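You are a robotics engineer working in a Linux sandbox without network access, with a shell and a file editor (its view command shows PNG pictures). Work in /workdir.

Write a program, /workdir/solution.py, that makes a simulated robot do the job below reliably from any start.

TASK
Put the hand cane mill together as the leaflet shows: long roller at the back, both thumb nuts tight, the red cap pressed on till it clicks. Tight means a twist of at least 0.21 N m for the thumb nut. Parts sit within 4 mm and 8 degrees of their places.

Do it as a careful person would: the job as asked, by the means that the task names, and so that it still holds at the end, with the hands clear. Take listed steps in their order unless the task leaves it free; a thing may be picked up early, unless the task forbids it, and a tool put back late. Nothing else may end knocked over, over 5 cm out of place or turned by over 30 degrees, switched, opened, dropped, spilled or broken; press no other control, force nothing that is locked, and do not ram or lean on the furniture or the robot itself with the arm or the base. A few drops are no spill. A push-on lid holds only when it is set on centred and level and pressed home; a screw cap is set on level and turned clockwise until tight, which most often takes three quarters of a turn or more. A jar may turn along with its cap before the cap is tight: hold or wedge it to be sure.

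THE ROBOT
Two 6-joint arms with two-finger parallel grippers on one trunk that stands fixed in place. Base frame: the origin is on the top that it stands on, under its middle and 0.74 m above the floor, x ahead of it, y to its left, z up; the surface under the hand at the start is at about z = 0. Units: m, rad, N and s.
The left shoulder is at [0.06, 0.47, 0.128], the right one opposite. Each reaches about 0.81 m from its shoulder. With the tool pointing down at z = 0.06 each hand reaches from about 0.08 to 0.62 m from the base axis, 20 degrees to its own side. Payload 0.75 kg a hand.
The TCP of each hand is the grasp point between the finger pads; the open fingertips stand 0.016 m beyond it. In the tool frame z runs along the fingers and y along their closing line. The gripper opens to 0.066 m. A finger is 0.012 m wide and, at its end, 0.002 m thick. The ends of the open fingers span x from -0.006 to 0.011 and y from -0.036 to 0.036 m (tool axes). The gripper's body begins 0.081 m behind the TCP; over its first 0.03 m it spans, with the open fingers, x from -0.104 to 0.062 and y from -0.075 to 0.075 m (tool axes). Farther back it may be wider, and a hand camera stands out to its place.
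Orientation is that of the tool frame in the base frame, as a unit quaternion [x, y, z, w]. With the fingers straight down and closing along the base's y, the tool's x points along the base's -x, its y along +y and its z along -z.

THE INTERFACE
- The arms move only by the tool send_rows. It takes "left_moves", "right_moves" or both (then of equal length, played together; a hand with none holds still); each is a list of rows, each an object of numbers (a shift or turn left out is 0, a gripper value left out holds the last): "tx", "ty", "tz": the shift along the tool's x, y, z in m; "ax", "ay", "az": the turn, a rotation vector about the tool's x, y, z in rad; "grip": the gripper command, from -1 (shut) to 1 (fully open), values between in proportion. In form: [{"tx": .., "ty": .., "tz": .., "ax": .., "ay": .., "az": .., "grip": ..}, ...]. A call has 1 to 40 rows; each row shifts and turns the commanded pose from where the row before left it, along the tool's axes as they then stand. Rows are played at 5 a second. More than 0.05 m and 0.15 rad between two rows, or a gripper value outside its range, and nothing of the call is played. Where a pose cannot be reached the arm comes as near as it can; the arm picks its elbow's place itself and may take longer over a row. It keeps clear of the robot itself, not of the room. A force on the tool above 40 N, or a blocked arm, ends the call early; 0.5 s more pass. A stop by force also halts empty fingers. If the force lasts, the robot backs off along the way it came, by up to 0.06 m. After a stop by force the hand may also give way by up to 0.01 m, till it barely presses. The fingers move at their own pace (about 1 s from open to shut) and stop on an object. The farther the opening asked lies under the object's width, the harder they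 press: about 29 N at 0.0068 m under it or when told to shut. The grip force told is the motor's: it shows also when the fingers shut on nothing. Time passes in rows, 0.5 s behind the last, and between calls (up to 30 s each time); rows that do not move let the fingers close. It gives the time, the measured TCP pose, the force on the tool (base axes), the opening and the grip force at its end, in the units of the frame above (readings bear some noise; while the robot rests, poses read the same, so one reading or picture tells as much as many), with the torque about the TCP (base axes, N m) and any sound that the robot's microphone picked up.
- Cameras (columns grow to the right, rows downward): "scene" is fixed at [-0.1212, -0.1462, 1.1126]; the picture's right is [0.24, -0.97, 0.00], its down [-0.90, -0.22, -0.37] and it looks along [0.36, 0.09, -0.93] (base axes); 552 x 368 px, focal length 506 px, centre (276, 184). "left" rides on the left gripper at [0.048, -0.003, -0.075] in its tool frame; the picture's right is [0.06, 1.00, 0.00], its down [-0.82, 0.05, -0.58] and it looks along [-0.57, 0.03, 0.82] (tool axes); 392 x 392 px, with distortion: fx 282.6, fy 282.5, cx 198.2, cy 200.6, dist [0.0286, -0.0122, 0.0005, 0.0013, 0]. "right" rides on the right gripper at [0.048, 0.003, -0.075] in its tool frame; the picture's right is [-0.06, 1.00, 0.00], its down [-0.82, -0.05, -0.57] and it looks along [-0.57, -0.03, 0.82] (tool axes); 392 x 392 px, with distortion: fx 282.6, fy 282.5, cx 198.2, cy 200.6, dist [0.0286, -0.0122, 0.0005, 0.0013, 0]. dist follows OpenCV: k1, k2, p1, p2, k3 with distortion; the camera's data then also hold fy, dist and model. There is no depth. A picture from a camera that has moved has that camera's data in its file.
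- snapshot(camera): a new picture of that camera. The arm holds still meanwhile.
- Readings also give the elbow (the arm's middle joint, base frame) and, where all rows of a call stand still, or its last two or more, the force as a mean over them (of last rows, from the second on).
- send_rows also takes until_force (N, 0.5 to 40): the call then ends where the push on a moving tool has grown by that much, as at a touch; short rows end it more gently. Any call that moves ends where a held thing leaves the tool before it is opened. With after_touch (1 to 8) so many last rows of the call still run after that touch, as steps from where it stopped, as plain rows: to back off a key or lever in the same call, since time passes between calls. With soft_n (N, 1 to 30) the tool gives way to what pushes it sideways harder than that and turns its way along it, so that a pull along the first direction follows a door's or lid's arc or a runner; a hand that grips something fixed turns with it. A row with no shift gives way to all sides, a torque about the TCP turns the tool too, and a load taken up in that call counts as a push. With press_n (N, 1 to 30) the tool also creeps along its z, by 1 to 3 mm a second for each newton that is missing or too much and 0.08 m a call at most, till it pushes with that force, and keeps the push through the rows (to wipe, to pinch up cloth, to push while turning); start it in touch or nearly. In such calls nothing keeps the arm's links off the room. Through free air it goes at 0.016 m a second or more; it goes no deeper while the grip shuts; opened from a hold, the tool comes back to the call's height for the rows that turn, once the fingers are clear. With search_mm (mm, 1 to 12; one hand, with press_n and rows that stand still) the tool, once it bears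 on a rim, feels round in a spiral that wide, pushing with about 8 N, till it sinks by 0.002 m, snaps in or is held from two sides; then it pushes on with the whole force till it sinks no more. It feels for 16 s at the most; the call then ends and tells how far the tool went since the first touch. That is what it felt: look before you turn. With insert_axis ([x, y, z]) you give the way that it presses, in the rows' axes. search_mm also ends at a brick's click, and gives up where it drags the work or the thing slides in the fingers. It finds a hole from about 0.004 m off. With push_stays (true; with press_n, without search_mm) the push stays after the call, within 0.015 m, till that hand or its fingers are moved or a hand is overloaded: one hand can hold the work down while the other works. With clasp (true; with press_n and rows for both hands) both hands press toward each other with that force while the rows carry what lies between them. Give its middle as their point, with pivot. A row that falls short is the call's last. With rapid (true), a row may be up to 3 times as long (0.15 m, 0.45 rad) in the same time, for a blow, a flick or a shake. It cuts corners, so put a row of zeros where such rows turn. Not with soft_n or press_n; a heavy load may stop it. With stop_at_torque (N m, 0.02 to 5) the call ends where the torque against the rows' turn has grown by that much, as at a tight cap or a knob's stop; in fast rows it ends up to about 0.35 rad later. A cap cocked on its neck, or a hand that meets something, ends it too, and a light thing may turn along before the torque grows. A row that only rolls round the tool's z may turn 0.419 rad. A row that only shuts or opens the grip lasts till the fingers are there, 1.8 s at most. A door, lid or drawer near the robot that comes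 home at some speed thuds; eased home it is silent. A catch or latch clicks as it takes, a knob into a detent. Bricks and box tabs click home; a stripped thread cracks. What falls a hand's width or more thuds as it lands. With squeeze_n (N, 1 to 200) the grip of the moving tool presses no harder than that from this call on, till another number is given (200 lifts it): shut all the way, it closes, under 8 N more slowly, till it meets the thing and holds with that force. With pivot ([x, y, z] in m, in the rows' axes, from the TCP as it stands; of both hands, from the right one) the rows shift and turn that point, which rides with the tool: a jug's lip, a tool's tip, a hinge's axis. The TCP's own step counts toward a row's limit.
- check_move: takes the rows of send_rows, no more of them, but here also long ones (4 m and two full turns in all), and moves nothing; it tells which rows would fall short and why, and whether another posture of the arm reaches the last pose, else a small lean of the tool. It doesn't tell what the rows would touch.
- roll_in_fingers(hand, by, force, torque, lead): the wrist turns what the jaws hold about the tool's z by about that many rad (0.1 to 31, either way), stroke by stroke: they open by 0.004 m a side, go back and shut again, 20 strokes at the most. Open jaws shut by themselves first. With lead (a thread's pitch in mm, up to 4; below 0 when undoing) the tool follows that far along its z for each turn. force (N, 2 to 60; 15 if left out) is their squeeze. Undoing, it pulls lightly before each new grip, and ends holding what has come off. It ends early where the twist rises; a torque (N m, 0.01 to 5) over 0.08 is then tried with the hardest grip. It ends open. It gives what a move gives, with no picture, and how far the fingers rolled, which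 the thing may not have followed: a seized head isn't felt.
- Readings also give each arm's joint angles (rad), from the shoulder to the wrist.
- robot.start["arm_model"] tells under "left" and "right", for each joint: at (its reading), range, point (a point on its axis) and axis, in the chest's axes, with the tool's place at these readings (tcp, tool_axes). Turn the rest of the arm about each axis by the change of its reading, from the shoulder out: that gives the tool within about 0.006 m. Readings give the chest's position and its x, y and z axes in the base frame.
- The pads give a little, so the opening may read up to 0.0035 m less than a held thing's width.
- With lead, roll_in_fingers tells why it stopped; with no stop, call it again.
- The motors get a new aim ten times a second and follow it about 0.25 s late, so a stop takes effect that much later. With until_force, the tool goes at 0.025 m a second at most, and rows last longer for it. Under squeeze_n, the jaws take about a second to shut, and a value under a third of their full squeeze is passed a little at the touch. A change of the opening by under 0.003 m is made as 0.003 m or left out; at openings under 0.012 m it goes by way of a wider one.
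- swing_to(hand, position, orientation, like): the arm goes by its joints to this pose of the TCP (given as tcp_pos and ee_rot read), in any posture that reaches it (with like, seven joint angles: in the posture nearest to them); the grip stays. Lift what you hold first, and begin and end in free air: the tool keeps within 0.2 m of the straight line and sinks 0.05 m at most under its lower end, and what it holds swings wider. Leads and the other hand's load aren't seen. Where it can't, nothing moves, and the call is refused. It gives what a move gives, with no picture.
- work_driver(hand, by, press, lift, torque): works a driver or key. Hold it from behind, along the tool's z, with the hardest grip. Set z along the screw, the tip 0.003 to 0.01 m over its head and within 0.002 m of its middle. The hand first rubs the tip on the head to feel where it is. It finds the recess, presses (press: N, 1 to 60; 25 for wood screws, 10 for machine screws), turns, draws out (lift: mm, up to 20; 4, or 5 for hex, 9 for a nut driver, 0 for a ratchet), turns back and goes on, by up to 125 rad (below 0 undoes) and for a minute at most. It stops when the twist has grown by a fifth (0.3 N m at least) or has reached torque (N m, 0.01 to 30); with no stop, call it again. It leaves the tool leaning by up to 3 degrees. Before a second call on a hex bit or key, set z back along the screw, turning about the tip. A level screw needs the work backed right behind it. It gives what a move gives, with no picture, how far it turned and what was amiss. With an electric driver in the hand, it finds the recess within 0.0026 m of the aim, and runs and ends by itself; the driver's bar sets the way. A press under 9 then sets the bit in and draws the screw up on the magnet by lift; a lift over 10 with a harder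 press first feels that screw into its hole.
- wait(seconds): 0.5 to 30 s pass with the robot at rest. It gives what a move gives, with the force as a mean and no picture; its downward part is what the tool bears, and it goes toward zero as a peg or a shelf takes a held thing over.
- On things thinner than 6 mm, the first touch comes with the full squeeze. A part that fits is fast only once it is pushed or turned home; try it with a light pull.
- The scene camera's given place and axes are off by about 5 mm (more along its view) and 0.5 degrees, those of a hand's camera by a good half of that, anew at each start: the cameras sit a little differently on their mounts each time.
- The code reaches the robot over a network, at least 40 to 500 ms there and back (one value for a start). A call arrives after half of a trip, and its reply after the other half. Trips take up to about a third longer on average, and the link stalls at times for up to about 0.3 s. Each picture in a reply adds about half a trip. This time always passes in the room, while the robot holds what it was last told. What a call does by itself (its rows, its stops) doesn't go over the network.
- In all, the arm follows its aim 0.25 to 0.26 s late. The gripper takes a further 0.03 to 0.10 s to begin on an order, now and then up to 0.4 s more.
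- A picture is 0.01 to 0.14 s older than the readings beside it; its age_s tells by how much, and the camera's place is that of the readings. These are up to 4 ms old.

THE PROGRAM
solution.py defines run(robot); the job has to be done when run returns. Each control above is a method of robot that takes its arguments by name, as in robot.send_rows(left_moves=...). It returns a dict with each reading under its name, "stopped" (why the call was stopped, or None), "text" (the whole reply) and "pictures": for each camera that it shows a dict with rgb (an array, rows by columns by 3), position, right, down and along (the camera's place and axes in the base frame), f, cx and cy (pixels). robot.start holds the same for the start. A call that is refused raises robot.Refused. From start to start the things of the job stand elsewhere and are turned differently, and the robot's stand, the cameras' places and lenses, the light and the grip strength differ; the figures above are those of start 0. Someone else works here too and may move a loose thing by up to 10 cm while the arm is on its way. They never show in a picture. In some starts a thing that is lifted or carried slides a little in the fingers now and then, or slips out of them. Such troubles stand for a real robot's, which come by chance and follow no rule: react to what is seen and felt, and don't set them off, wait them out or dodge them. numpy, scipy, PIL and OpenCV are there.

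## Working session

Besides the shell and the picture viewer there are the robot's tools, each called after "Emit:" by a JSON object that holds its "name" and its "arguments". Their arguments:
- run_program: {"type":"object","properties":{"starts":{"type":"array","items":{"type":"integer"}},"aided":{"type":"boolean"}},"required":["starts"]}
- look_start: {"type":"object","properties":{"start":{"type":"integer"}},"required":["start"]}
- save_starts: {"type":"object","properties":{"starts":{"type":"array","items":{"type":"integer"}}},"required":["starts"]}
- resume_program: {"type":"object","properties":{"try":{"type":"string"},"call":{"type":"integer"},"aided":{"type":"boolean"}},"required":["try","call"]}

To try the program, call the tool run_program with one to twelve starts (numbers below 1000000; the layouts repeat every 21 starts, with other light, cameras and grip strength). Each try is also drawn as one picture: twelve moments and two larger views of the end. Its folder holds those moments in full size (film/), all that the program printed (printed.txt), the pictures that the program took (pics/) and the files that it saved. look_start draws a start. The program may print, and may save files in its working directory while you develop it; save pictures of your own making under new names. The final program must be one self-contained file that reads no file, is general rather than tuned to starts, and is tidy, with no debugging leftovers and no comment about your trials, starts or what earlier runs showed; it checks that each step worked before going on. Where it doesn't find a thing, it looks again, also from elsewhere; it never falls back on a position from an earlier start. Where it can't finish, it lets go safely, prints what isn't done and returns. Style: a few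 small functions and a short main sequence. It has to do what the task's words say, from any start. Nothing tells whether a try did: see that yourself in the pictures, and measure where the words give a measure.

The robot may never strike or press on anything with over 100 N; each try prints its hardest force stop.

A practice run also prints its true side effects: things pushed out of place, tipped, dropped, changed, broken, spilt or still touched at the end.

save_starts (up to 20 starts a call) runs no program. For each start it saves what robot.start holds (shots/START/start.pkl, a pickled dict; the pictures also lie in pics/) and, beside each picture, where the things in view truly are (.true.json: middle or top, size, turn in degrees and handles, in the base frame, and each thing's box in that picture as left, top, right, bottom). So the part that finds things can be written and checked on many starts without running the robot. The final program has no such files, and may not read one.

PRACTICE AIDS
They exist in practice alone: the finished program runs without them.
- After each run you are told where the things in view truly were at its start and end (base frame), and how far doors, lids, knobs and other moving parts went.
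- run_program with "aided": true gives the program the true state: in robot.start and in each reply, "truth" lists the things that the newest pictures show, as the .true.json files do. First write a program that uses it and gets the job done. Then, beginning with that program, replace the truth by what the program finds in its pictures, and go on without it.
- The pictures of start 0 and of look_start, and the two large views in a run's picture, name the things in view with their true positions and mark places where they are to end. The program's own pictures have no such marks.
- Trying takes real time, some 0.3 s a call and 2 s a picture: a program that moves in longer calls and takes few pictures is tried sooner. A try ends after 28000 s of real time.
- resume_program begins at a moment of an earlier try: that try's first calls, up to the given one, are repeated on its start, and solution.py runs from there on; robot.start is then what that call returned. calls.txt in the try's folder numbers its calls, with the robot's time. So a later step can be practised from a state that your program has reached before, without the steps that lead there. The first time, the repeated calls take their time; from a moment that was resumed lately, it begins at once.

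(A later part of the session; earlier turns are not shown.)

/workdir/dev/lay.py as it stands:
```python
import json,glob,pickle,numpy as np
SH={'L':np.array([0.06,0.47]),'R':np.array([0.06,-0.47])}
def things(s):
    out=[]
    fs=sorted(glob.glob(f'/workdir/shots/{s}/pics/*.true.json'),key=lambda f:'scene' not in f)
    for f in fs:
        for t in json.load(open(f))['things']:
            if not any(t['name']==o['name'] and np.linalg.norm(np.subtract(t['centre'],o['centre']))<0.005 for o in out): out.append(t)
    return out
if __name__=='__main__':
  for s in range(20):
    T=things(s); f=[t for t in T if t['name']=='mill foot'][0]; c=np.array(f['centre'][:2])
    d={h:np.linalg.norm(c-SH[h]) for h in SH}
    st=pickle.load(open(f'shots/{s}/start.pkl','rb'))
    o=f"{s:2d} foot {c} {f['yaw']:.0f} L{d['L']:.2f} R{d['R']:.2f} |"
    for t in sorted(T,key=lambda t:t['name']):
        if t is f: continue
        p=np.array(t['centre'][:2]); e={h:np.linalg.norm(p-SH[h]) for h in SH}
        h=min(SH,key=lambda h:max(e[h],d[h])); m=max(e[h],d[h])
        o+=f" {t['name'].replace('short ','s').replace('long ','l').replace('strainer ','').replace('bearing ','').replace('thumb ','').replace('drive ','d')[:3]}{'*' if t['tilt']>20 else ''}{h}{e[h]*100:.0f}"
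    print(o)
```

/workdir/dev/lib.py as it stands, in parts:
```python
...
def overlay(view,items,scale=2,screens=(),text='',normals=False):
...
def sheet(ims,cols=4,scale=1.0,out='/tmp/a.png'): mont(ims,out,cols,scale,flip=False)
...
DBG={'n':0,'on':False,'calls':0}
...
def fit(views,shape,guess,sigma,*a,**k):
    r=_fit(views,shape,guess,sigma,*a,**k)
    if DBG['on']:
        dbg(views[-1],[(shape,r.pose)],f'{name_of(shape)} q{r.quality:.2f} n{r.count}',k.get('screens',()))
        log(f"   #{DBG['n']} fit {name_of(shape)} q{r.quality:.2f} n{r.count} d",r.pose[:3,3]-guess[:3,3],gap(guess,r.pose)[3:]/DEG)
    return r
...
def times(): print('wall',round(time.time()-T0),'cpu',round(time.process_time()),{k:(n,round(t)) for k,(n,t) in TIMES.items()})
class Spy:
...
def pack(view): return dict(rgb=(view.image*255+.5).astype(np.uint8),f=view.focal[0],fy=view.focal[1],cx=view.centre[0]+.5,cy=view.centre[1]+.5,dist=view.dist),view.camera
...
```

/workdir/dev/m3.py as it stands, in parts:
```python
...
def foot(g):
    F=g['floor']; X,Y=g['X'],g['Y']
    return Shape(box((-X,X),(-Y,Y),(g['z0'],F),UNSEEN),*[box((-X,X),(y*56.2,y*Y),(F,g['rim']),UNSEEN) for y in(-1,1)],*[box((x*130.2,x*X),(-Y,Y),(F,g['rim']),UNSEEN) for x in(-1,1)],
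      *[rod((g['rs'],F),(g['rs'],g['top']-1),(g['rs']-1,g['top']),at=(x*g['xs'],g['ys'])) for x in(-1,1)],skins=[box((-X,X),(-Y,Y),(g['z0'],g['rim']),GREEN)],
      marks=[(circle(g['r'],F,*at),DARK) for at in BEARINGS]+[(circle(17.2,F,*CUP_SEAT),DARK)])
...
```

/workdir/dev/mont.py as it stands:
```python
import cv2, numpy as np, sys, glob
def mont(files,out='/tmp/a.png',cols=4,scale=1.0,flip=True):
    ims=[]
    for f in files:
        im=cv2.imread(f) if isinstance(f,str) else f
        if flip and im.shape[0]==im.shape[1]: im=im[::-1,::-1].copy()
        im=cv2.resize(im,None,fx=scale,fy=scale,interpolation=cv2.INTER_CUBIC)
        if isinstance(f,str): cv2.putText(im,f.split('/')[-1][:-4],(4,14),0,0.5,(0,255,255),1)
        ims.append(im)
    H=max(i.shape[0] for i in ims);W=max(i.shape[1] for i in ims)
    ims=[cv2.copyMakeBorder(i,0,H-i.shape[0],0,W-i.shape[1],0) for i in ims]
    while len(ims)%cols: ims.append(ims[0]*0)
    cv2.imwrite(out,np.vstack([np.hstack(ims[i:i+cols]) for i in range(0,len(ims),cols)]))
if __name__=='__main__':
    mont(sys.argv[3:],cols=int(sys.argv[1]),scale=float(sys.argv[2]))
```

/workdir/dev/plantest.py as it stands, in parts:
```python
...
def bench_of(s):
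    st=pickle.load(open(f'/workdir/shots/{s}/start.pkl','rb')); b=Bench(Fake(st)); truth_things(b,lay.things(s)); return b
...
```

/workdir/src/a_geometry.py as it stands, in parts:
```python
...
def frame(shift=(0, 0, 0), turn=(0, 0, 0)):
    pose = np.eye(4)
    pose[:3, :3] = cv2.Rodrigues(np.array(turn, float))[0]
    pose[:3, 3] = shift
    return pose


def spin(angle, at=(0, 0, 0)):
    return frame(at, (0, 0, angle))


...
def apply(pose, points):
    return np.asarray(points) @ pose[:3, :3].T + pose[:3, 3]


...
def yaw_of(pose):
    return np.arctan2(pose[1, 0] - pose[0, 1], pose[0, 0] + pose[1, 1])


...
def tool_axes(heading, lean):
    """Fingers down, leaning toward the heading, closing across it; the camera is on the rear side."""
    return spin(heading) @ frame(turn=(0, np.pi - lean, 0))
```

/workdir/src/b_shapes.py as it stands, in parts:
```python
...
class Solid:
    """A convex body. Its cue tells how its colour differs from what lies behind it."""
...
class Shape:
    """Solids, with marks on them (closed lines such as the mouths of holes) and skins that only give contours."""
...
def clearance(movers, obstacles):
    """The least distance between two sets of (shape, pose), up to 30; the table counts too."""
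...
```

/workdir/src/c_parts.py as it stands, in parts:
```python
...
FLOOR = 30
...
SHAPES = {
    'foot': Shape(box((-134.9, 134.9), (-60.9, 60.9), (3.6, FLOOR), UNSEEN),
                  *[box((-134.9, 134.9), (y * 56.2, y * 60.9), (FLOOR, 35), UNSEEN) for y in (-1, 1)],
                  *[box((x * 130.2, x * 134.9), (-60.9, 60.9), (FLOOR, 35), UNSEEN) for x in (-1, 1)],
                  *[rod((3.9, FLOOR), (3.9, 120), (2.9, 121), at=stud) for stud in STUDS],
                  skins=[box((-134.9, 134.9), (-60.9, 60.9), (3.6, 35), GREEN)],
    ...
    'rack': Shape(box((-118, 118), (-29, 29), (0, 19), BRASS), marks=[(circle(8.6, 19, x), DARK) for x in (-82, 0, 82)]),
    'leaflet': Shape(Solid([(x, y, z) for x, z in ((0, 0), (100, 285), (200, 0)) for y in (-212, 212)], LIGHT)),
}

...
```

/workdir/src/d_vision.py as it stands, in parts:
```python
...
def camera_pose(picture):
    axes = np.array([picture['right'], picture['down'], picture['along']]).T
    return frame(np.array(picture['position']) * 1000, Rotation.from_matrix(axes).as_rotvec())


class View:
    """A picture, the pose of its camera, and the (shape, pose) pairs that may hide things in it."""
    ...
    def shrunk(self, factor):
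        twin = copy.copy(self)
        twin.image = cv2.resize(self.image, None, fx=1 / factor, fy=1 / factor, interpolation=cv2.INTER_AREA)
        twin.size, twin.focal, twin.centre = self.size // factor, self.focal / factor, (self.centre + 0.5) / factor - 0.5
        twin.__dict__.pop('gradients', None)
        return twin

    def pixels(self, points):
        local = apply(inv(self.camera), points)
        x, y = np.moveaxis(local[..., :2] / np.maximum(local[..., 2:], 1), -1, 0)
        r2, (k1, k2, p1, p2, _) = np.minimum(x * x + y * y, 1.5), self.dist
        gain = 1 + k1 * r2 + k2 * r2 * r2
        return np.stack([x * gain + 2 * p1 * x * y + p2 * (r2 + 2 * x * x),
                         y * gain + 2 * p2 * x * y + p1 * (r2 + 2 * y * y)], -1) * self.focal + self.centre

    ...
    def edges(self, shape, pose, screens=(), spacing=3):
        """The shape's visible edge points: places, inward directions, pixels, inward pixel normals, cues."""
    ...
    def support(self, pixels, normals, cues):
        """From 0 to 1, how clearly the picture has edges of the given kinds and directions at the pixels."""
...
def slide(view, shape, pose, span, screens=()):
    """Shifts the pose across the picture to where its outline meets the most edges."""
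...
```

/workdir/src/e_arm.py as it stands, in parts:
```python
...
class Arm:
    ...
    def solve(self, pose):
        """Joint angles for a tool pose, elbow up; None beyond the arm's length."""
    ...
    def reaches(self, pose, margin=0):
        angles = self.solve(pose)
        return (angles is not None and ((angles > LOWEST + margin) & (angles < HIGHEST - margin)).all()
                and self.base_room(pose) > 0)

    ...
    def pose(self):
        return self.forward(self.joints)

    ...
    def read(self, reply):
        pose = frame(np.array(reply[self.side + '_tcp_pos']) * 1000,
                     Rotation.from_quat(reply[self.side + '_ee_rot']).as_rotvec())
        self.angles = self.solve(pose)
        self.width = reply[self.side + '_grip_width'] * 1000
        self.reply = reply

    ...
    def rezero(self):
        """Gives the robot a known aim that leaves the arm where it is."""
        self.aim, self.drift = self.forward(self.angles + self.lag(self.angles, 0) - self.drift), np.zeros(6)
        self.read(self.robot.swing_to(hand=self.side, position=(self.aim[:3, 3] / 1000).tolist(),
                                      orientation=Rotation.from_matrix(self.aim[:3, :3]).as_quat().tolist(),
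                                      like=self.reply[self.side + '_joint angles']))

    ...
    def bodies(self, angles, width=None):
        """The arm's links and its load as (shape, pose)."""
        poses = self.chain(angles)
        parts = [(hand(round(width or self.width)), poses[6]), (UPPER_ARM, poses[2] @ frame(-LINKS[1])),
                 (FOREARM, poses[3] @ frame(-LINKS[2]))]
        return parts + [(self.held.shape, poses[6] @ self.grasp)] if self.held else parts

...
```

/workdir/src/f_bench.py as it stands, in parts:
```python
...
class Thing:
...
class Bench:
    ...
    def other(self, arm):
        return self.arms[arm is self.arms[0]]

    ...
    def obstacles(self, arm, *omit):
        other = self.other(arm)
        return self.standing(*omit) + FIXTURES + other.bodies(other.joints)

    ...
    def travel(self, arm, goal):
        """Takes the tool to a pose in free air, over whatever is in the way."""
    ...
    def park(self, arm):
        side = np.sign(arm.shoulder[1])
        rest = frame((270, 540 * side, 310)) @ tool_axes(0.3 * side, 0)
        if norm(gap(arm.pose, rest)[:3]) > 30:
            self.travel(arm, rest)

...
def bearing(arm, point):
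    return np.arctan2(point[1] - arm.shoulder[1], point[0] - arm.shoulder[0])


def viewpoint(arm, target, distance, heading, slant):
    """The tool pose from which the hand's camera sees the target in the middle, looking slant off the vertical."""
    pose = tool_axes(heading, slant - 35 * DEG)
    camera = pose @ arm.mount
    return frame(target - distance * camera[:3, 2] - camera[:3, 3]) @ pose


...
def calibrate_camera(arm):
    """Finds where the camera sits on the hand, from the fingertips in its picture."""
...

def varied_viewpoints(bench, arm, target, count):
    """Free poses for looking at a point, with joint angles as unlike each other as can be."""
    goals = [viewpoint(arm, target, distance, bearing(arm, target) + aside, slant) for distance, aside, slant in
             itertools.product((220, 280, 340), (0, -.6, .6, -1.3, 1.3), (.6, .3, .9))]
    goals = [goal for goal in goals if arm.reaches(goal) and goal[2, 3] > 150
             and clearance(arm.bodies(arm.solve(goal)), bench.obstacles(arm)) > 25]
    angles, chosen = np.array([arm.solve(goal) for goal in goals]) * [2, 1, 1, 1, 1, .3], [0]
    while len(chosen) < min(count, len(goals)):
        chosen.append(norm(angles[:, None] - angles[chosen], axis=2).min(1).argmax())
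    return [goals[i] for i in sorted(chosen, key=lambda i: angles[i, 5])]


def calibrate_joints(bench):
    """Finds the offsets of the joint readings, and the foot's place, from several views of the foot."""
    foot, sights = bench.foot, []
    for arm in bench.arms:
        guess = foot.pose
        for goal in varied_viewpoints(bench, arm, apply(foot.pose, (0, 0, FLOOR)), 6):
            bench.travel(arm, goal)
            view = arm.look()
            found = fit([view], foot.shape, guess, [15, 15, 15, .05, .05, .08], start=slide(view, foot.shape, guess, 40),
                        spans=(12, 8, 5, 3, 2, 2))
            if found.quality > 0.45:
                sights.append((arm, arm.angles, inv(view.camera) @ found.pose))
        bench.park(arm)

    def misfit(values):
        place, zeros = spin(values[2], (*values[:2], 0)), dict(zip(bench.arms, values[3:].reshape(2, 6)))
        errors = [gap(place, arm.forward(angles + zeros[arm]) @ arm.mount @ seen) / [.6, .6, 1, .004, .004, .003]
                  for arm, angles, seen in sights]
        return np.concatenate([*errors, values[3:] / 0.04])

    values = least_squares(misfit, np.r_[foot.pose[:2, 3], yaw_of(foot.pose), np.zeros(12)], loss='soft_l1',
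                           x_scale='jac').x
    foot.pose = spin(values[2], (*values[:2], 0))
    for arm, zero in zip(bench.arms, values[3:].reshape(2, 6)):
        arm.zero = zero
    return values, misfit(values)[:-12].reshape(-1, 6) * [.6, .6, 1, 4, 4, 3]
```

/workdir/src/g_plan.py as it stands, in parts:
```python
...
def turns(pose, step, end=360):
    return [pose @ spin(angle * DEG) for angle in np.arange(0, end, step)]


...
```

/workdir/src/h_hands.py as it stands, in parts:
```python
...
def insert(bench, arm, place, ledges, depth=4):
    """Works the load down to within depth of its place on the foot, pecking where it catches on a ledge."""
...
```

View /tmp/a.png

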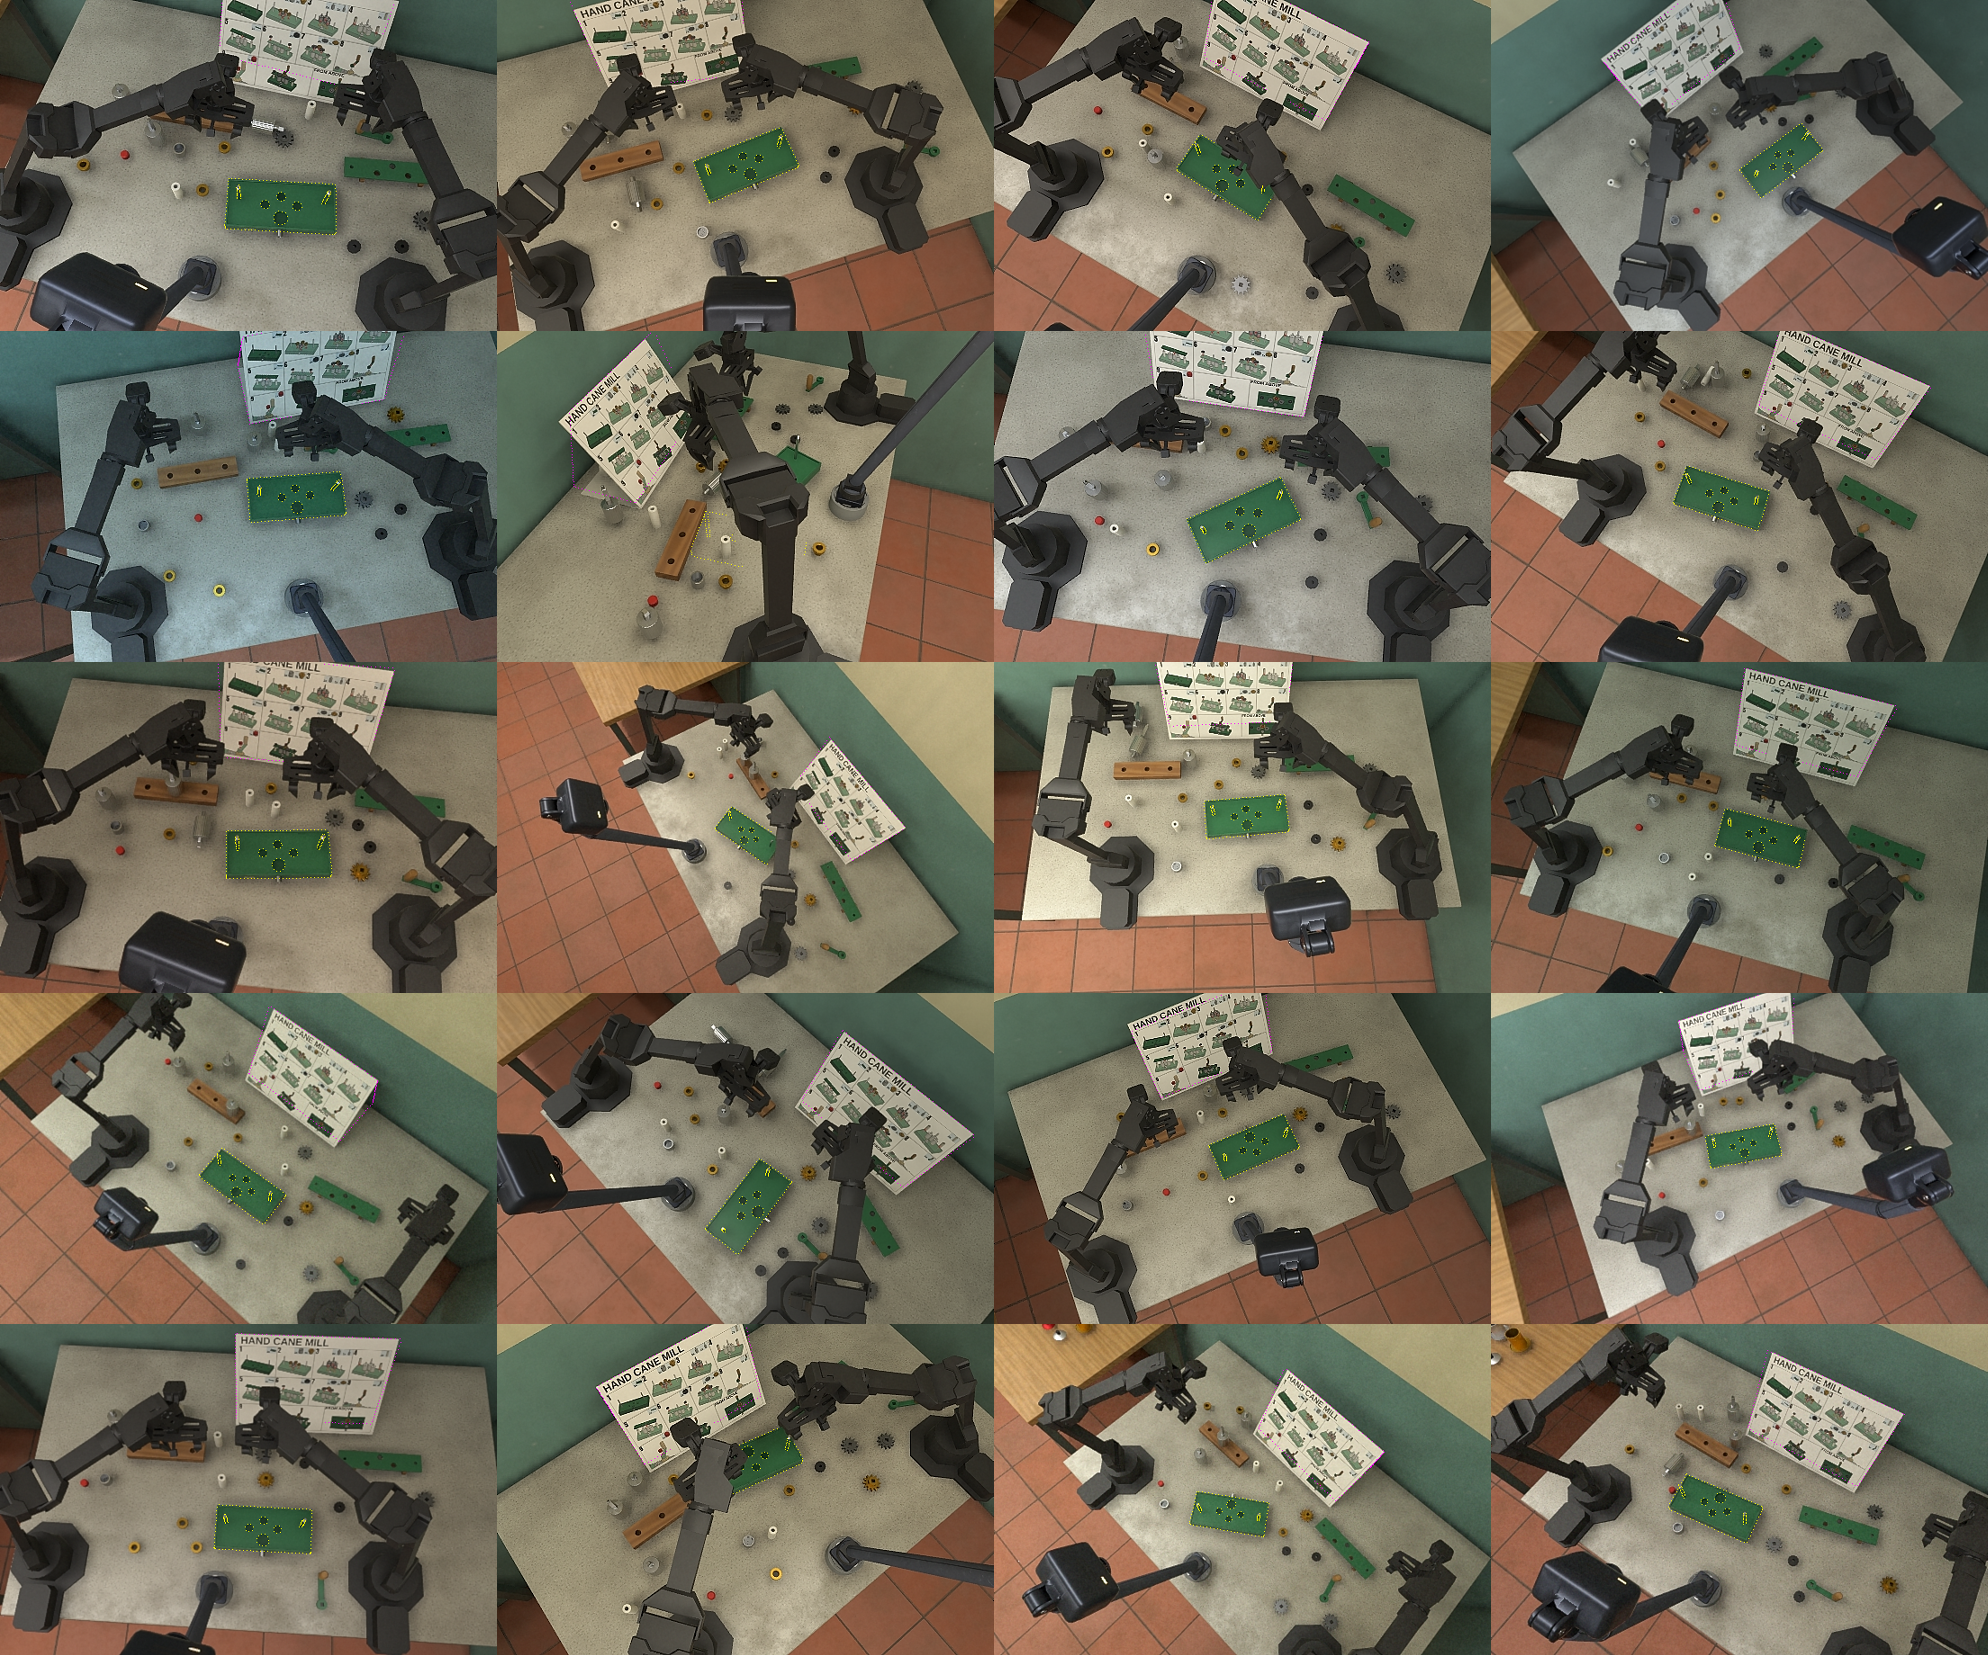

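```bash
cd /workdir/dev && cat > t5.py <<'E'
from plantest import *
V=[]
guess={0:(620,-87,-3),1:(530,12,-10),2:(566,100,-2),3:(577,-4,4),4:(540,-155,1),5:(559,-24,3),6:(537,58,-1),7:(575,10,3),8:(537,-137,1),9:(554,-152,2),10:(574,124,1),11:(552,-162,0),12:(566,77,0),13:(513,-248,3),14:(536,-119,1),15:(530,-80,-3),16:(526,-231,2),17:(552,70,-4),18:(535,32,-2),19:(541,-26,2)}
for s in range(20):
    b=bench_of(s); p=b.robot.start['pictures']['scene']; v=View(p,camera_pose(p)); v.screens=[x for a in b.arms for x in a.bodies(a.joints)]
    f=fit([v],SHAPES['foot'],b.foot.pose,(10,10,10,.01,.01,.02),start=slide(v,SHAPES['foot'],b.foot.pose,10))
    if f.quality>.45: v.camera=b.foot.pose@inv(f.pose)@v.camera
    V.append((v,spin(guess[s][2]*DEG,(*guess[s][:2],0))))
def shape(w,h,d,z0=0): return Shape(Solid([(x,y,z) for x,z in((0,z0),(d,h),(d+3,h),(3,z0)) for y in(-w,w)],LIGHT))
res=[]
for w,h,d in itertools.product((205,210,215),(270,280,290,300),(70,85,100,115,130)):
    sh=shape(w,h,d); q=[max(fit([v],sh,g@frame((dx,0,0)),(20,20,3,.01,.01,.1),spans=(6,4,2,2)).quality for dx in(-12,0)) for v,g in V[::2]]
    res.append((np.mean(q),w,h,d))
for r in sorted(res)[::-1][:10]: print(r)
_,w,h,d=max(res); sh=shape(w,h,d); ims=[]
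for v,g in V:
    f=max((fit([v],sh,g@frame((dx,0,0)),(20,20,3,.01,.01,.1),spans=(6,4,2,2)) for dx in(-24,-12,0)),key=lambda f:f.quality); print(round(f.quality,2),f.pose[:3,3],round(yaw_of(f.pose)/DEG)); ims.append(overlay(v,[(sh,f.pose)],2))
sheet([ims[i] for i in(5,9,12,18)],2,0.8)
E
python3 t5.py
```

```text
(np.float64(0.7696542393883589), 210, 290, 130)
(np.float64(0.7115612790620898), 205, 290, 130)
(np.float64(0.6989740136263464), 210, 300, 130)
(np.float64(0.6956452788528884), 210, 280, 130)
(np.float64(0.6878087321926605), 210, 270, 130)
(np.float64(0.6445921726107321), 215, 290, 130)
(np.float64(0.6443753816549715), 210, 270, 115)
(np.float64(0.6437921558679032), 210, 280, 115)
(np.float64(0.6373369534707833), 205, 300, 115)
(np.float64(0.6365435004011054), 205, 280, 130)
0.49 [590.68 -83.09  -1.04] -2
0.68 [519.58   2.89  -0.54] -4
0.88 [538.11  93.23   0.03] -2
0.88 [542.92   7.35   0.97] 4
0.8 [ 534.81 -158.19   -0.24] 1
0.25 [533.18 -16.68  -1.45] 1
0.93 [526.79  57.14  -0.11] 0
0.53 [533.98   4.7    0.66] 3
0.79 [ 515.59 -131.91   -1.  ] -3
0.89 [ 525.68 -161.26   -0.29] 2
0.51 [560.33 128.11  -0.27] -3
0.87 [ 520.99 -160.09    0.2 ] 0
0.85 [539.97  90.1   -0.39] 1
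0.73 [ 479.25 -253.67   -1.26] 2
0.9 [ 524.9  -111.86    0.11] 1
0.92 [505.24 -79.21  -2.58] -3
0.8 [ 493.25 -231.19   -0.22] 2
0.85 [527.02  76.72  -0.73] -4
0.84 [508.62  21.61   0.66] -2
0.88 [523.99 -20.42  -1.1 ] 2
```

View /tmp/a.png

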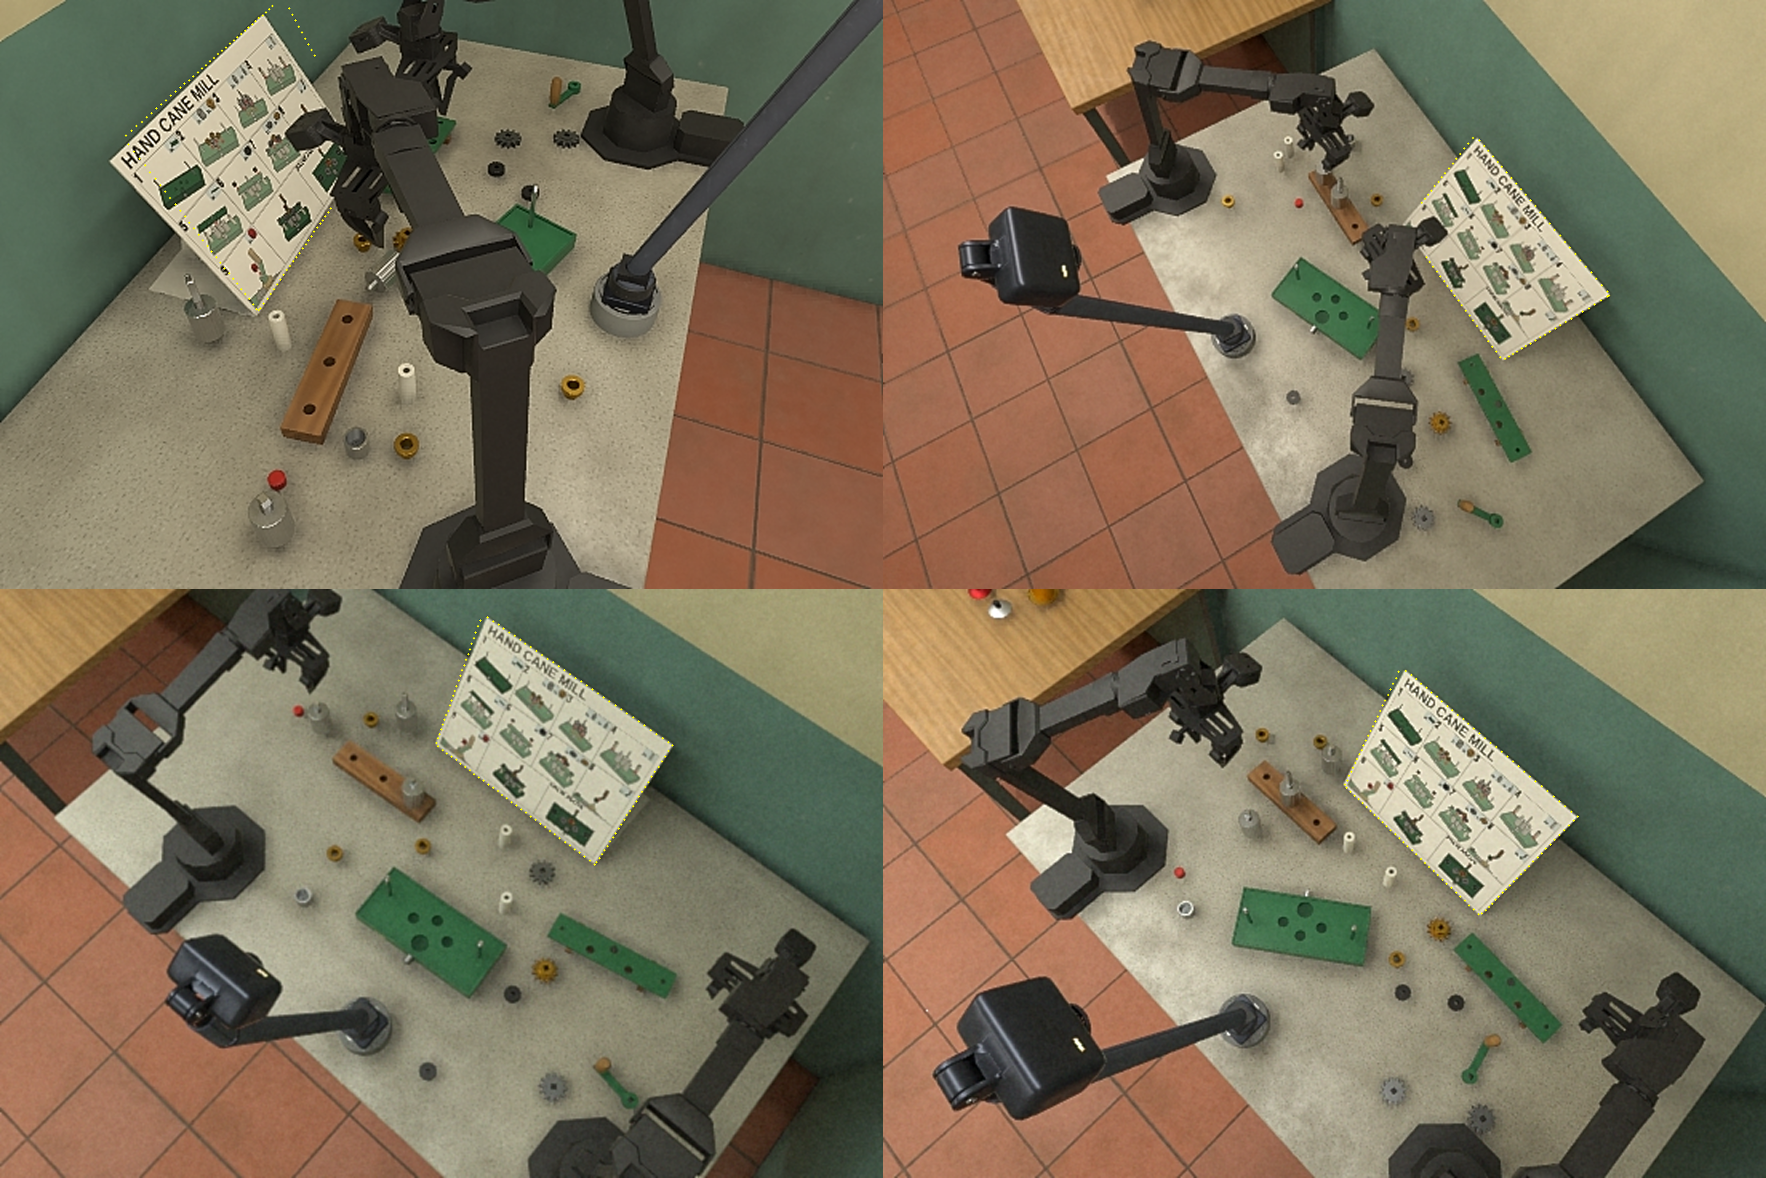

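```bash
cd /workdir/dev && sed -i 's/itertools.product((205,210,215),(270,280,290,300),(70,85,100,115,130))/itertools.product((208,210,212),(275,282,290,297),(130,140,150,160))/; s/for dx in(-12,0)) for v,g/for dx in(-36,-24,-12)) for v,g/; s/for dx in(-24,-12,0))/for dx in(-48,-36,-24,-12,0))/' t5.py && python3 t5.py
```

```text
(np.float64(0.9145771272523516), 210, 275, 140)
(np.float64(0.8678506454579077), 210, 282, 140)
(np.float64(0.8513521487097234), 212, 275, 140)
(np.float64(0.8405223200989221), 210, 282, 130)
(np.float64(0.8343235877831511), 212, 297, 160)
(np.float64(0.8247746771669984), 212, 290, 160)
(np.float64(0.8231922587642948), 210, 297, 160)
(np.float64(0.8187516431913859), 212, 282, 160)
(np.float64(0.8137114794292349), 212, 275, 150)
(np.float64(0.8132448107474886), 212, 275, 160)
0.87 [558.5  -93.87   1.61] 1
0.88 [513.68  -2.92  -0.3 ] 0
0.94 [537.8   93.38   0.82] -2
0.91 [542.19   5.81   3.19] 3
0.94 [ 534.33 -158.97    0.65] 1
0.64 [539.75 -14.66  -4.48] 3
0.97 [525.88  57.15   1.75] 0
0.94 [523.56   5.    -0.45] 3
1.0 [ 512.1  -129.32   -0.32] -4
0.98 [ 525.04 -161.2     0.99] 2
1.0 [521.13 118.62   0.04] -1
0.96 [ 520.6  -159.57    1.09] -1
0.94 [540.19  90.97  -0.91] 1
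0.97 [ 478.92 -253.57   -0.74] 2
1.0 [ 523.98 -112.03    1.44] 1
1.0 [503.4  -79.89   1.17] -4
0.89 [ 492.89 -231.42    1.22] 2
0.93 [526.35  76.57   0.91] -4
0.94 [508.36  21.94   1.26] -2
0.94 [521.4  -19.91   4.  ] 2
```

```bash
cd /workdir && python3 - <<'E'
p='src/c_parts.py'; s=open(p).read()
s=s.replace("""    'leaflet': Shape(Solid([(x, y, z) for x, z in ((0, 0), (100, 285), (200, 0)) for y in (-212, 212)], LIGHT)),
""","""    'leaflet': Shape(Solid([(x, y, z) for x, z in ((0, 0), (140, 275), (170, 0)) for y in (-210, 210)], UNSEEN),
                     marks=[(np.array([(-1, -210, 0), (-1, 210, 0), (139, 210, 275), (139, -210, 275)]), LIGHT)]),
    'unexplored': Shape(box((-100, 800), (-800, 800), (0, 135))),
""")
open(p,'w').write(s)
p='src/f_bench.py'; s=open(p).read()
a=s.index('def varied_viewpoints'); b=s.index('def calibrate_joints')
s=s[:a]+'''def viewpoints(bench, arm, target, distances):
    """Free poses for looking at a point, the handiest first."""
    for aside, distance, slant in itertools.product((0, -.6, .6, -1.3, 1.3), distances, (.45, .2, .8)):
        goal = viewpoint(arm, target, distance, bearing(arm, target) + aside, slant)
        if arm.reaches(goal, 0.03) and clearance(arm.bodies(arm.solve(goal)), bench.obstacles(arm)) > 25:
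            yield goal


def varied(arm, goals, count):
    """Those of the goals whose joint angles are as unlike each other as can be."""
    angles, chosen = np.array([arm.solve(goal) for goal in goals]) * [2, 1, 1, 1, 1, .3], [0]
    while len(chosen) < min(count, len(goals)):
        chosen.append(norm(angles[:, None] - angles[chosen], axis=2).min(1).argmax())
    return [goals[i] for i in sorted(chosen, key=lambda i: angles[i, 5])]


'''+s[b:]
s=s.replace("varied_viewpoints(bench, arm, apply(foot.pose, (0, 0, FLOOR)), 6):","varied(arm, list(viewpoints(bench, arm, apply(foot.pose, (0, 0, FLOOR)), (260, 310, 360))), 6):")
open(p,'w').write(s)
E
cat > solution.py <<'E'
import sys; sys.path.insert(0,'/workdir/dev')
from lib import *
import lib
def scan(view,shape,xs,ys,yaws):
    at=np.array([xs.mean(),ys.mean(),0]); moves=np.array([frame((x,y,0)-at) for x in xs for y in ys]); out=[]
    for yaw in yaws:
        pose=spin(yaw,at); points,_,_,normals,cues=view.edges(shape,pose,(),3)
        if len(points)<8: continue
        moved=points+moves[:,None,:3,3]; sc=view.support(view.pixels(moved),normals,cues).mean(1); out.append((sc.max(),moves[sc.argmax()]@pose))
    return sorted(out,key=lambda o:-o[0])
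REC=[]
_look=Arm.look
def look(self):
    v=_look(self); REC.append(dict(side=self.side,angles=self.angles.copy(),width=self.width,pic=pack(v)[0],truth=DBG.get('truth'),tag=DBG.get('tag'))); return v
Arm.look=look
def run(robot):
    robot=Spy(robot); DBG['on']=False; b=Bench(robot); b.things=[Thing('unexplored',frame())]
    for a in b.arms: print('cam',round(calibrate_camera(a),2),end=' '); a.rezero()
    for a in b.arms: b.park(a)
    p=robot.snapshot(camera='scene')['pictures']['scene']; v=View(p,camera_pose(p)); c=v.shrunk(4); scene=dict(pic=pack(v),truth=DBG['truth'],angles=[a.angles for a in b.arms])
    v.screens=[x for a in b.arms for x in a.bodies(a.joints)]
    for n,xs,ys,yaws in(('foot',np.arange(60,520,15),np.arange(-330,331,15),np.arange(0,180,7.5)*DEG),('leaflet',np.arange(380,700,15),np.arange(-400,401,15),np.arange(-30,31,5)*DEG)):
        r=scan(c,SHAPES[n],xs,ys,yaws)
        f=max((fit([v],SHAPES[n],g,(20,20,4,.01,.01,.1),spans=(8,5,3,2)) for _,p in r[:3] for g in turns(p,180 if n=='foot' else 360)),key=lambda f:f.quality)
        b.things.append(Thing(n,spin(yaw_of(f.pose),(*f.pose[:2,3],0)))); print(n,round(f.quality,2),end=' ')
    b.foot=b.things[1]; DBG['tag']='cal'
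    try:
        values,res=calibrate_joints(b); print('cal',len(res),res.std(0)); DBG['tag']='survey'
        for a in b.arms:
            s=np.sign(a.shoulder[1])
            for x,y in ((230,600),(480,480),(270,320),(500,230),(340,50),(110,140)):
                for goal in viewpoints(b,a,np.array([x,y*s,0]),(330,380)):
                    b.travel(a,goal); a.look(); break
                else: print('no view',x,y*s)
            b.park(a)
    finally:
        pickle.dump(dict(rec=REC,scene=scene,arms=[(a.zero,a.mount) for a in b.arms],things=[(t.name,t.pose) for t in b.things],start={k:v for k,v in robot.start.items() if k!='pictures'}),open('survey.pkl','wb')); times()
E
cd dev && python3 - <<'E'
from plantest import *
b=bench_of(3); b.things=[Thing('unexplored',frame()),Thing('leaflet',frame((500,0,0)))]
for a in b.arms:
    s=np.sign(a.shoulder[1]); o=b.other(a); o.angles=o.solve(frame((270, -540 * s, 310)) @ tool_axes(-0.3 * s, 0))
    for x,y in ((230,600),(480,480),(270,320),(500,230),(340,50),(110,140)):
        g=list(viewpoints(b,a,np.array([x,y*s,0]),(330,380))); print(x,y*s,len(g),g and (g[0][:3,3],a.solve(g[0])))
    for t in((130,-180),(380,20),(200,150)): print(len(list(viewpoints(b,a,np.array([*t,30]),(260,310,360)))))
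v=View(b.robot.start['pictures']['scene'],camera_pose(b.robot.start['pictures']['scene'])); v.screens=[x for a in b.arms for x in a.bodies(a.joints)]
for fl in (1,-1):
    sh=SHAPES['leaflet']; sh2=Shape(*sh.solids,marks=[(sh.marks[0][0][::fl],LIGHT)],skins=[box((50,51),(0,1),(1,2))]); print(fl,fit([v],sh2,spin(3*DEG,(542,6,0)),(20,20,4,.01,.01,.1)).quality)
E
```

```text
230 600 23 (array([148.6 , 527.12, 215.13]), array([ 0.59, -0.75,  2.24, -0.01,  1.81, -0.06]))
480 480 22 (array([371.31, 468.96, 215.13]), array([-0.  , -0.05,  1.69, -0.  ,  1.67, -0.02]))
270 320 24 (array([176.45, 376.44, 215.13]), array([-0.67, -0.6 ,  2.16, -0.01,  1.74, -0.05]))
500 230 17 (array([400.33, 274.75, 215.13]), array([-0.52,  0.22,  1.33, -0.  ,  1.75, -0.02]))
340 50 16 (array([272.55, 135.95, 215.13]), array([-1.  ,  0.23,  1.31, -0.  ,  1.75, -0.02]))
110 140 23 (array([ 85.33, 246.43, 215.13]), array([-1.45, -0.34,  1.97, -0.01,  1.67, -0.03]))
2
18
37
230 -600 23 (array([ 149.52, -526.29,  215.08]), array([-0.58, -0.75,  2.24,  0.01,  1.81,  0.07]))
480 -480 22 (array([ 371.55, -467.75,  215.08]), array([ 0.  , -0.05,  1.68,  0.  ,  1.67,  0.03]))
270 -320 24 (array([ 175.92, -375.32,  215.08]), array([ 0.67, -0.59,  2.16,  0.01,  1.74,  0.05]))
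500 -230 17 (array([ 399.94, -273.57,  215.08]), array([0.52, 0.22, 1.33, 0.  , 1.75, 0.02]))
340 -50 16 (array([ 271.66, -135.09,  215.08]), array([1.01, 0.24, 1.31, 0.  , 1.75, 0.02]))
110 -140 23 (array([  84.16, -246.04,  215.08]), array([ 1.46, -0.34,  1.97,  0.01,  1.67,  0.04]))
39
9
4
1 0.36912064544344675
-1 0.8968253968253969
```

```bash
cd /workdir && sed -i 's/\[(-1, -210, 0), (-1, 210, 0), (139, 210, 275), (139, -210, 275)\]/[(-1, 210, 0), (-1, -210, 0), (139, -210, 275), (139, 210, 275)]/' src/c_parts.py && sed -i 's/distances, (.45, .2, .8))/distances, (.45, .2, .75, .95))/; s/(260, 310, 360)))/(260, 310, 360, 420)))/' src/f_bench.py && grep -n "(.45\|(260" src/f_bench.py
```

```text
110:    for aside, distance, slant in itertools.product((0, -.6, .6, -1.3, 1.3), distances, (.45, .2, .75, .95)):
129:        for goal in varied(arm, list(viewpoints(bench, arm, apply(foot.pose, (0, 0, FLOOR)), (260, 310, 360, 420))), 6):
```

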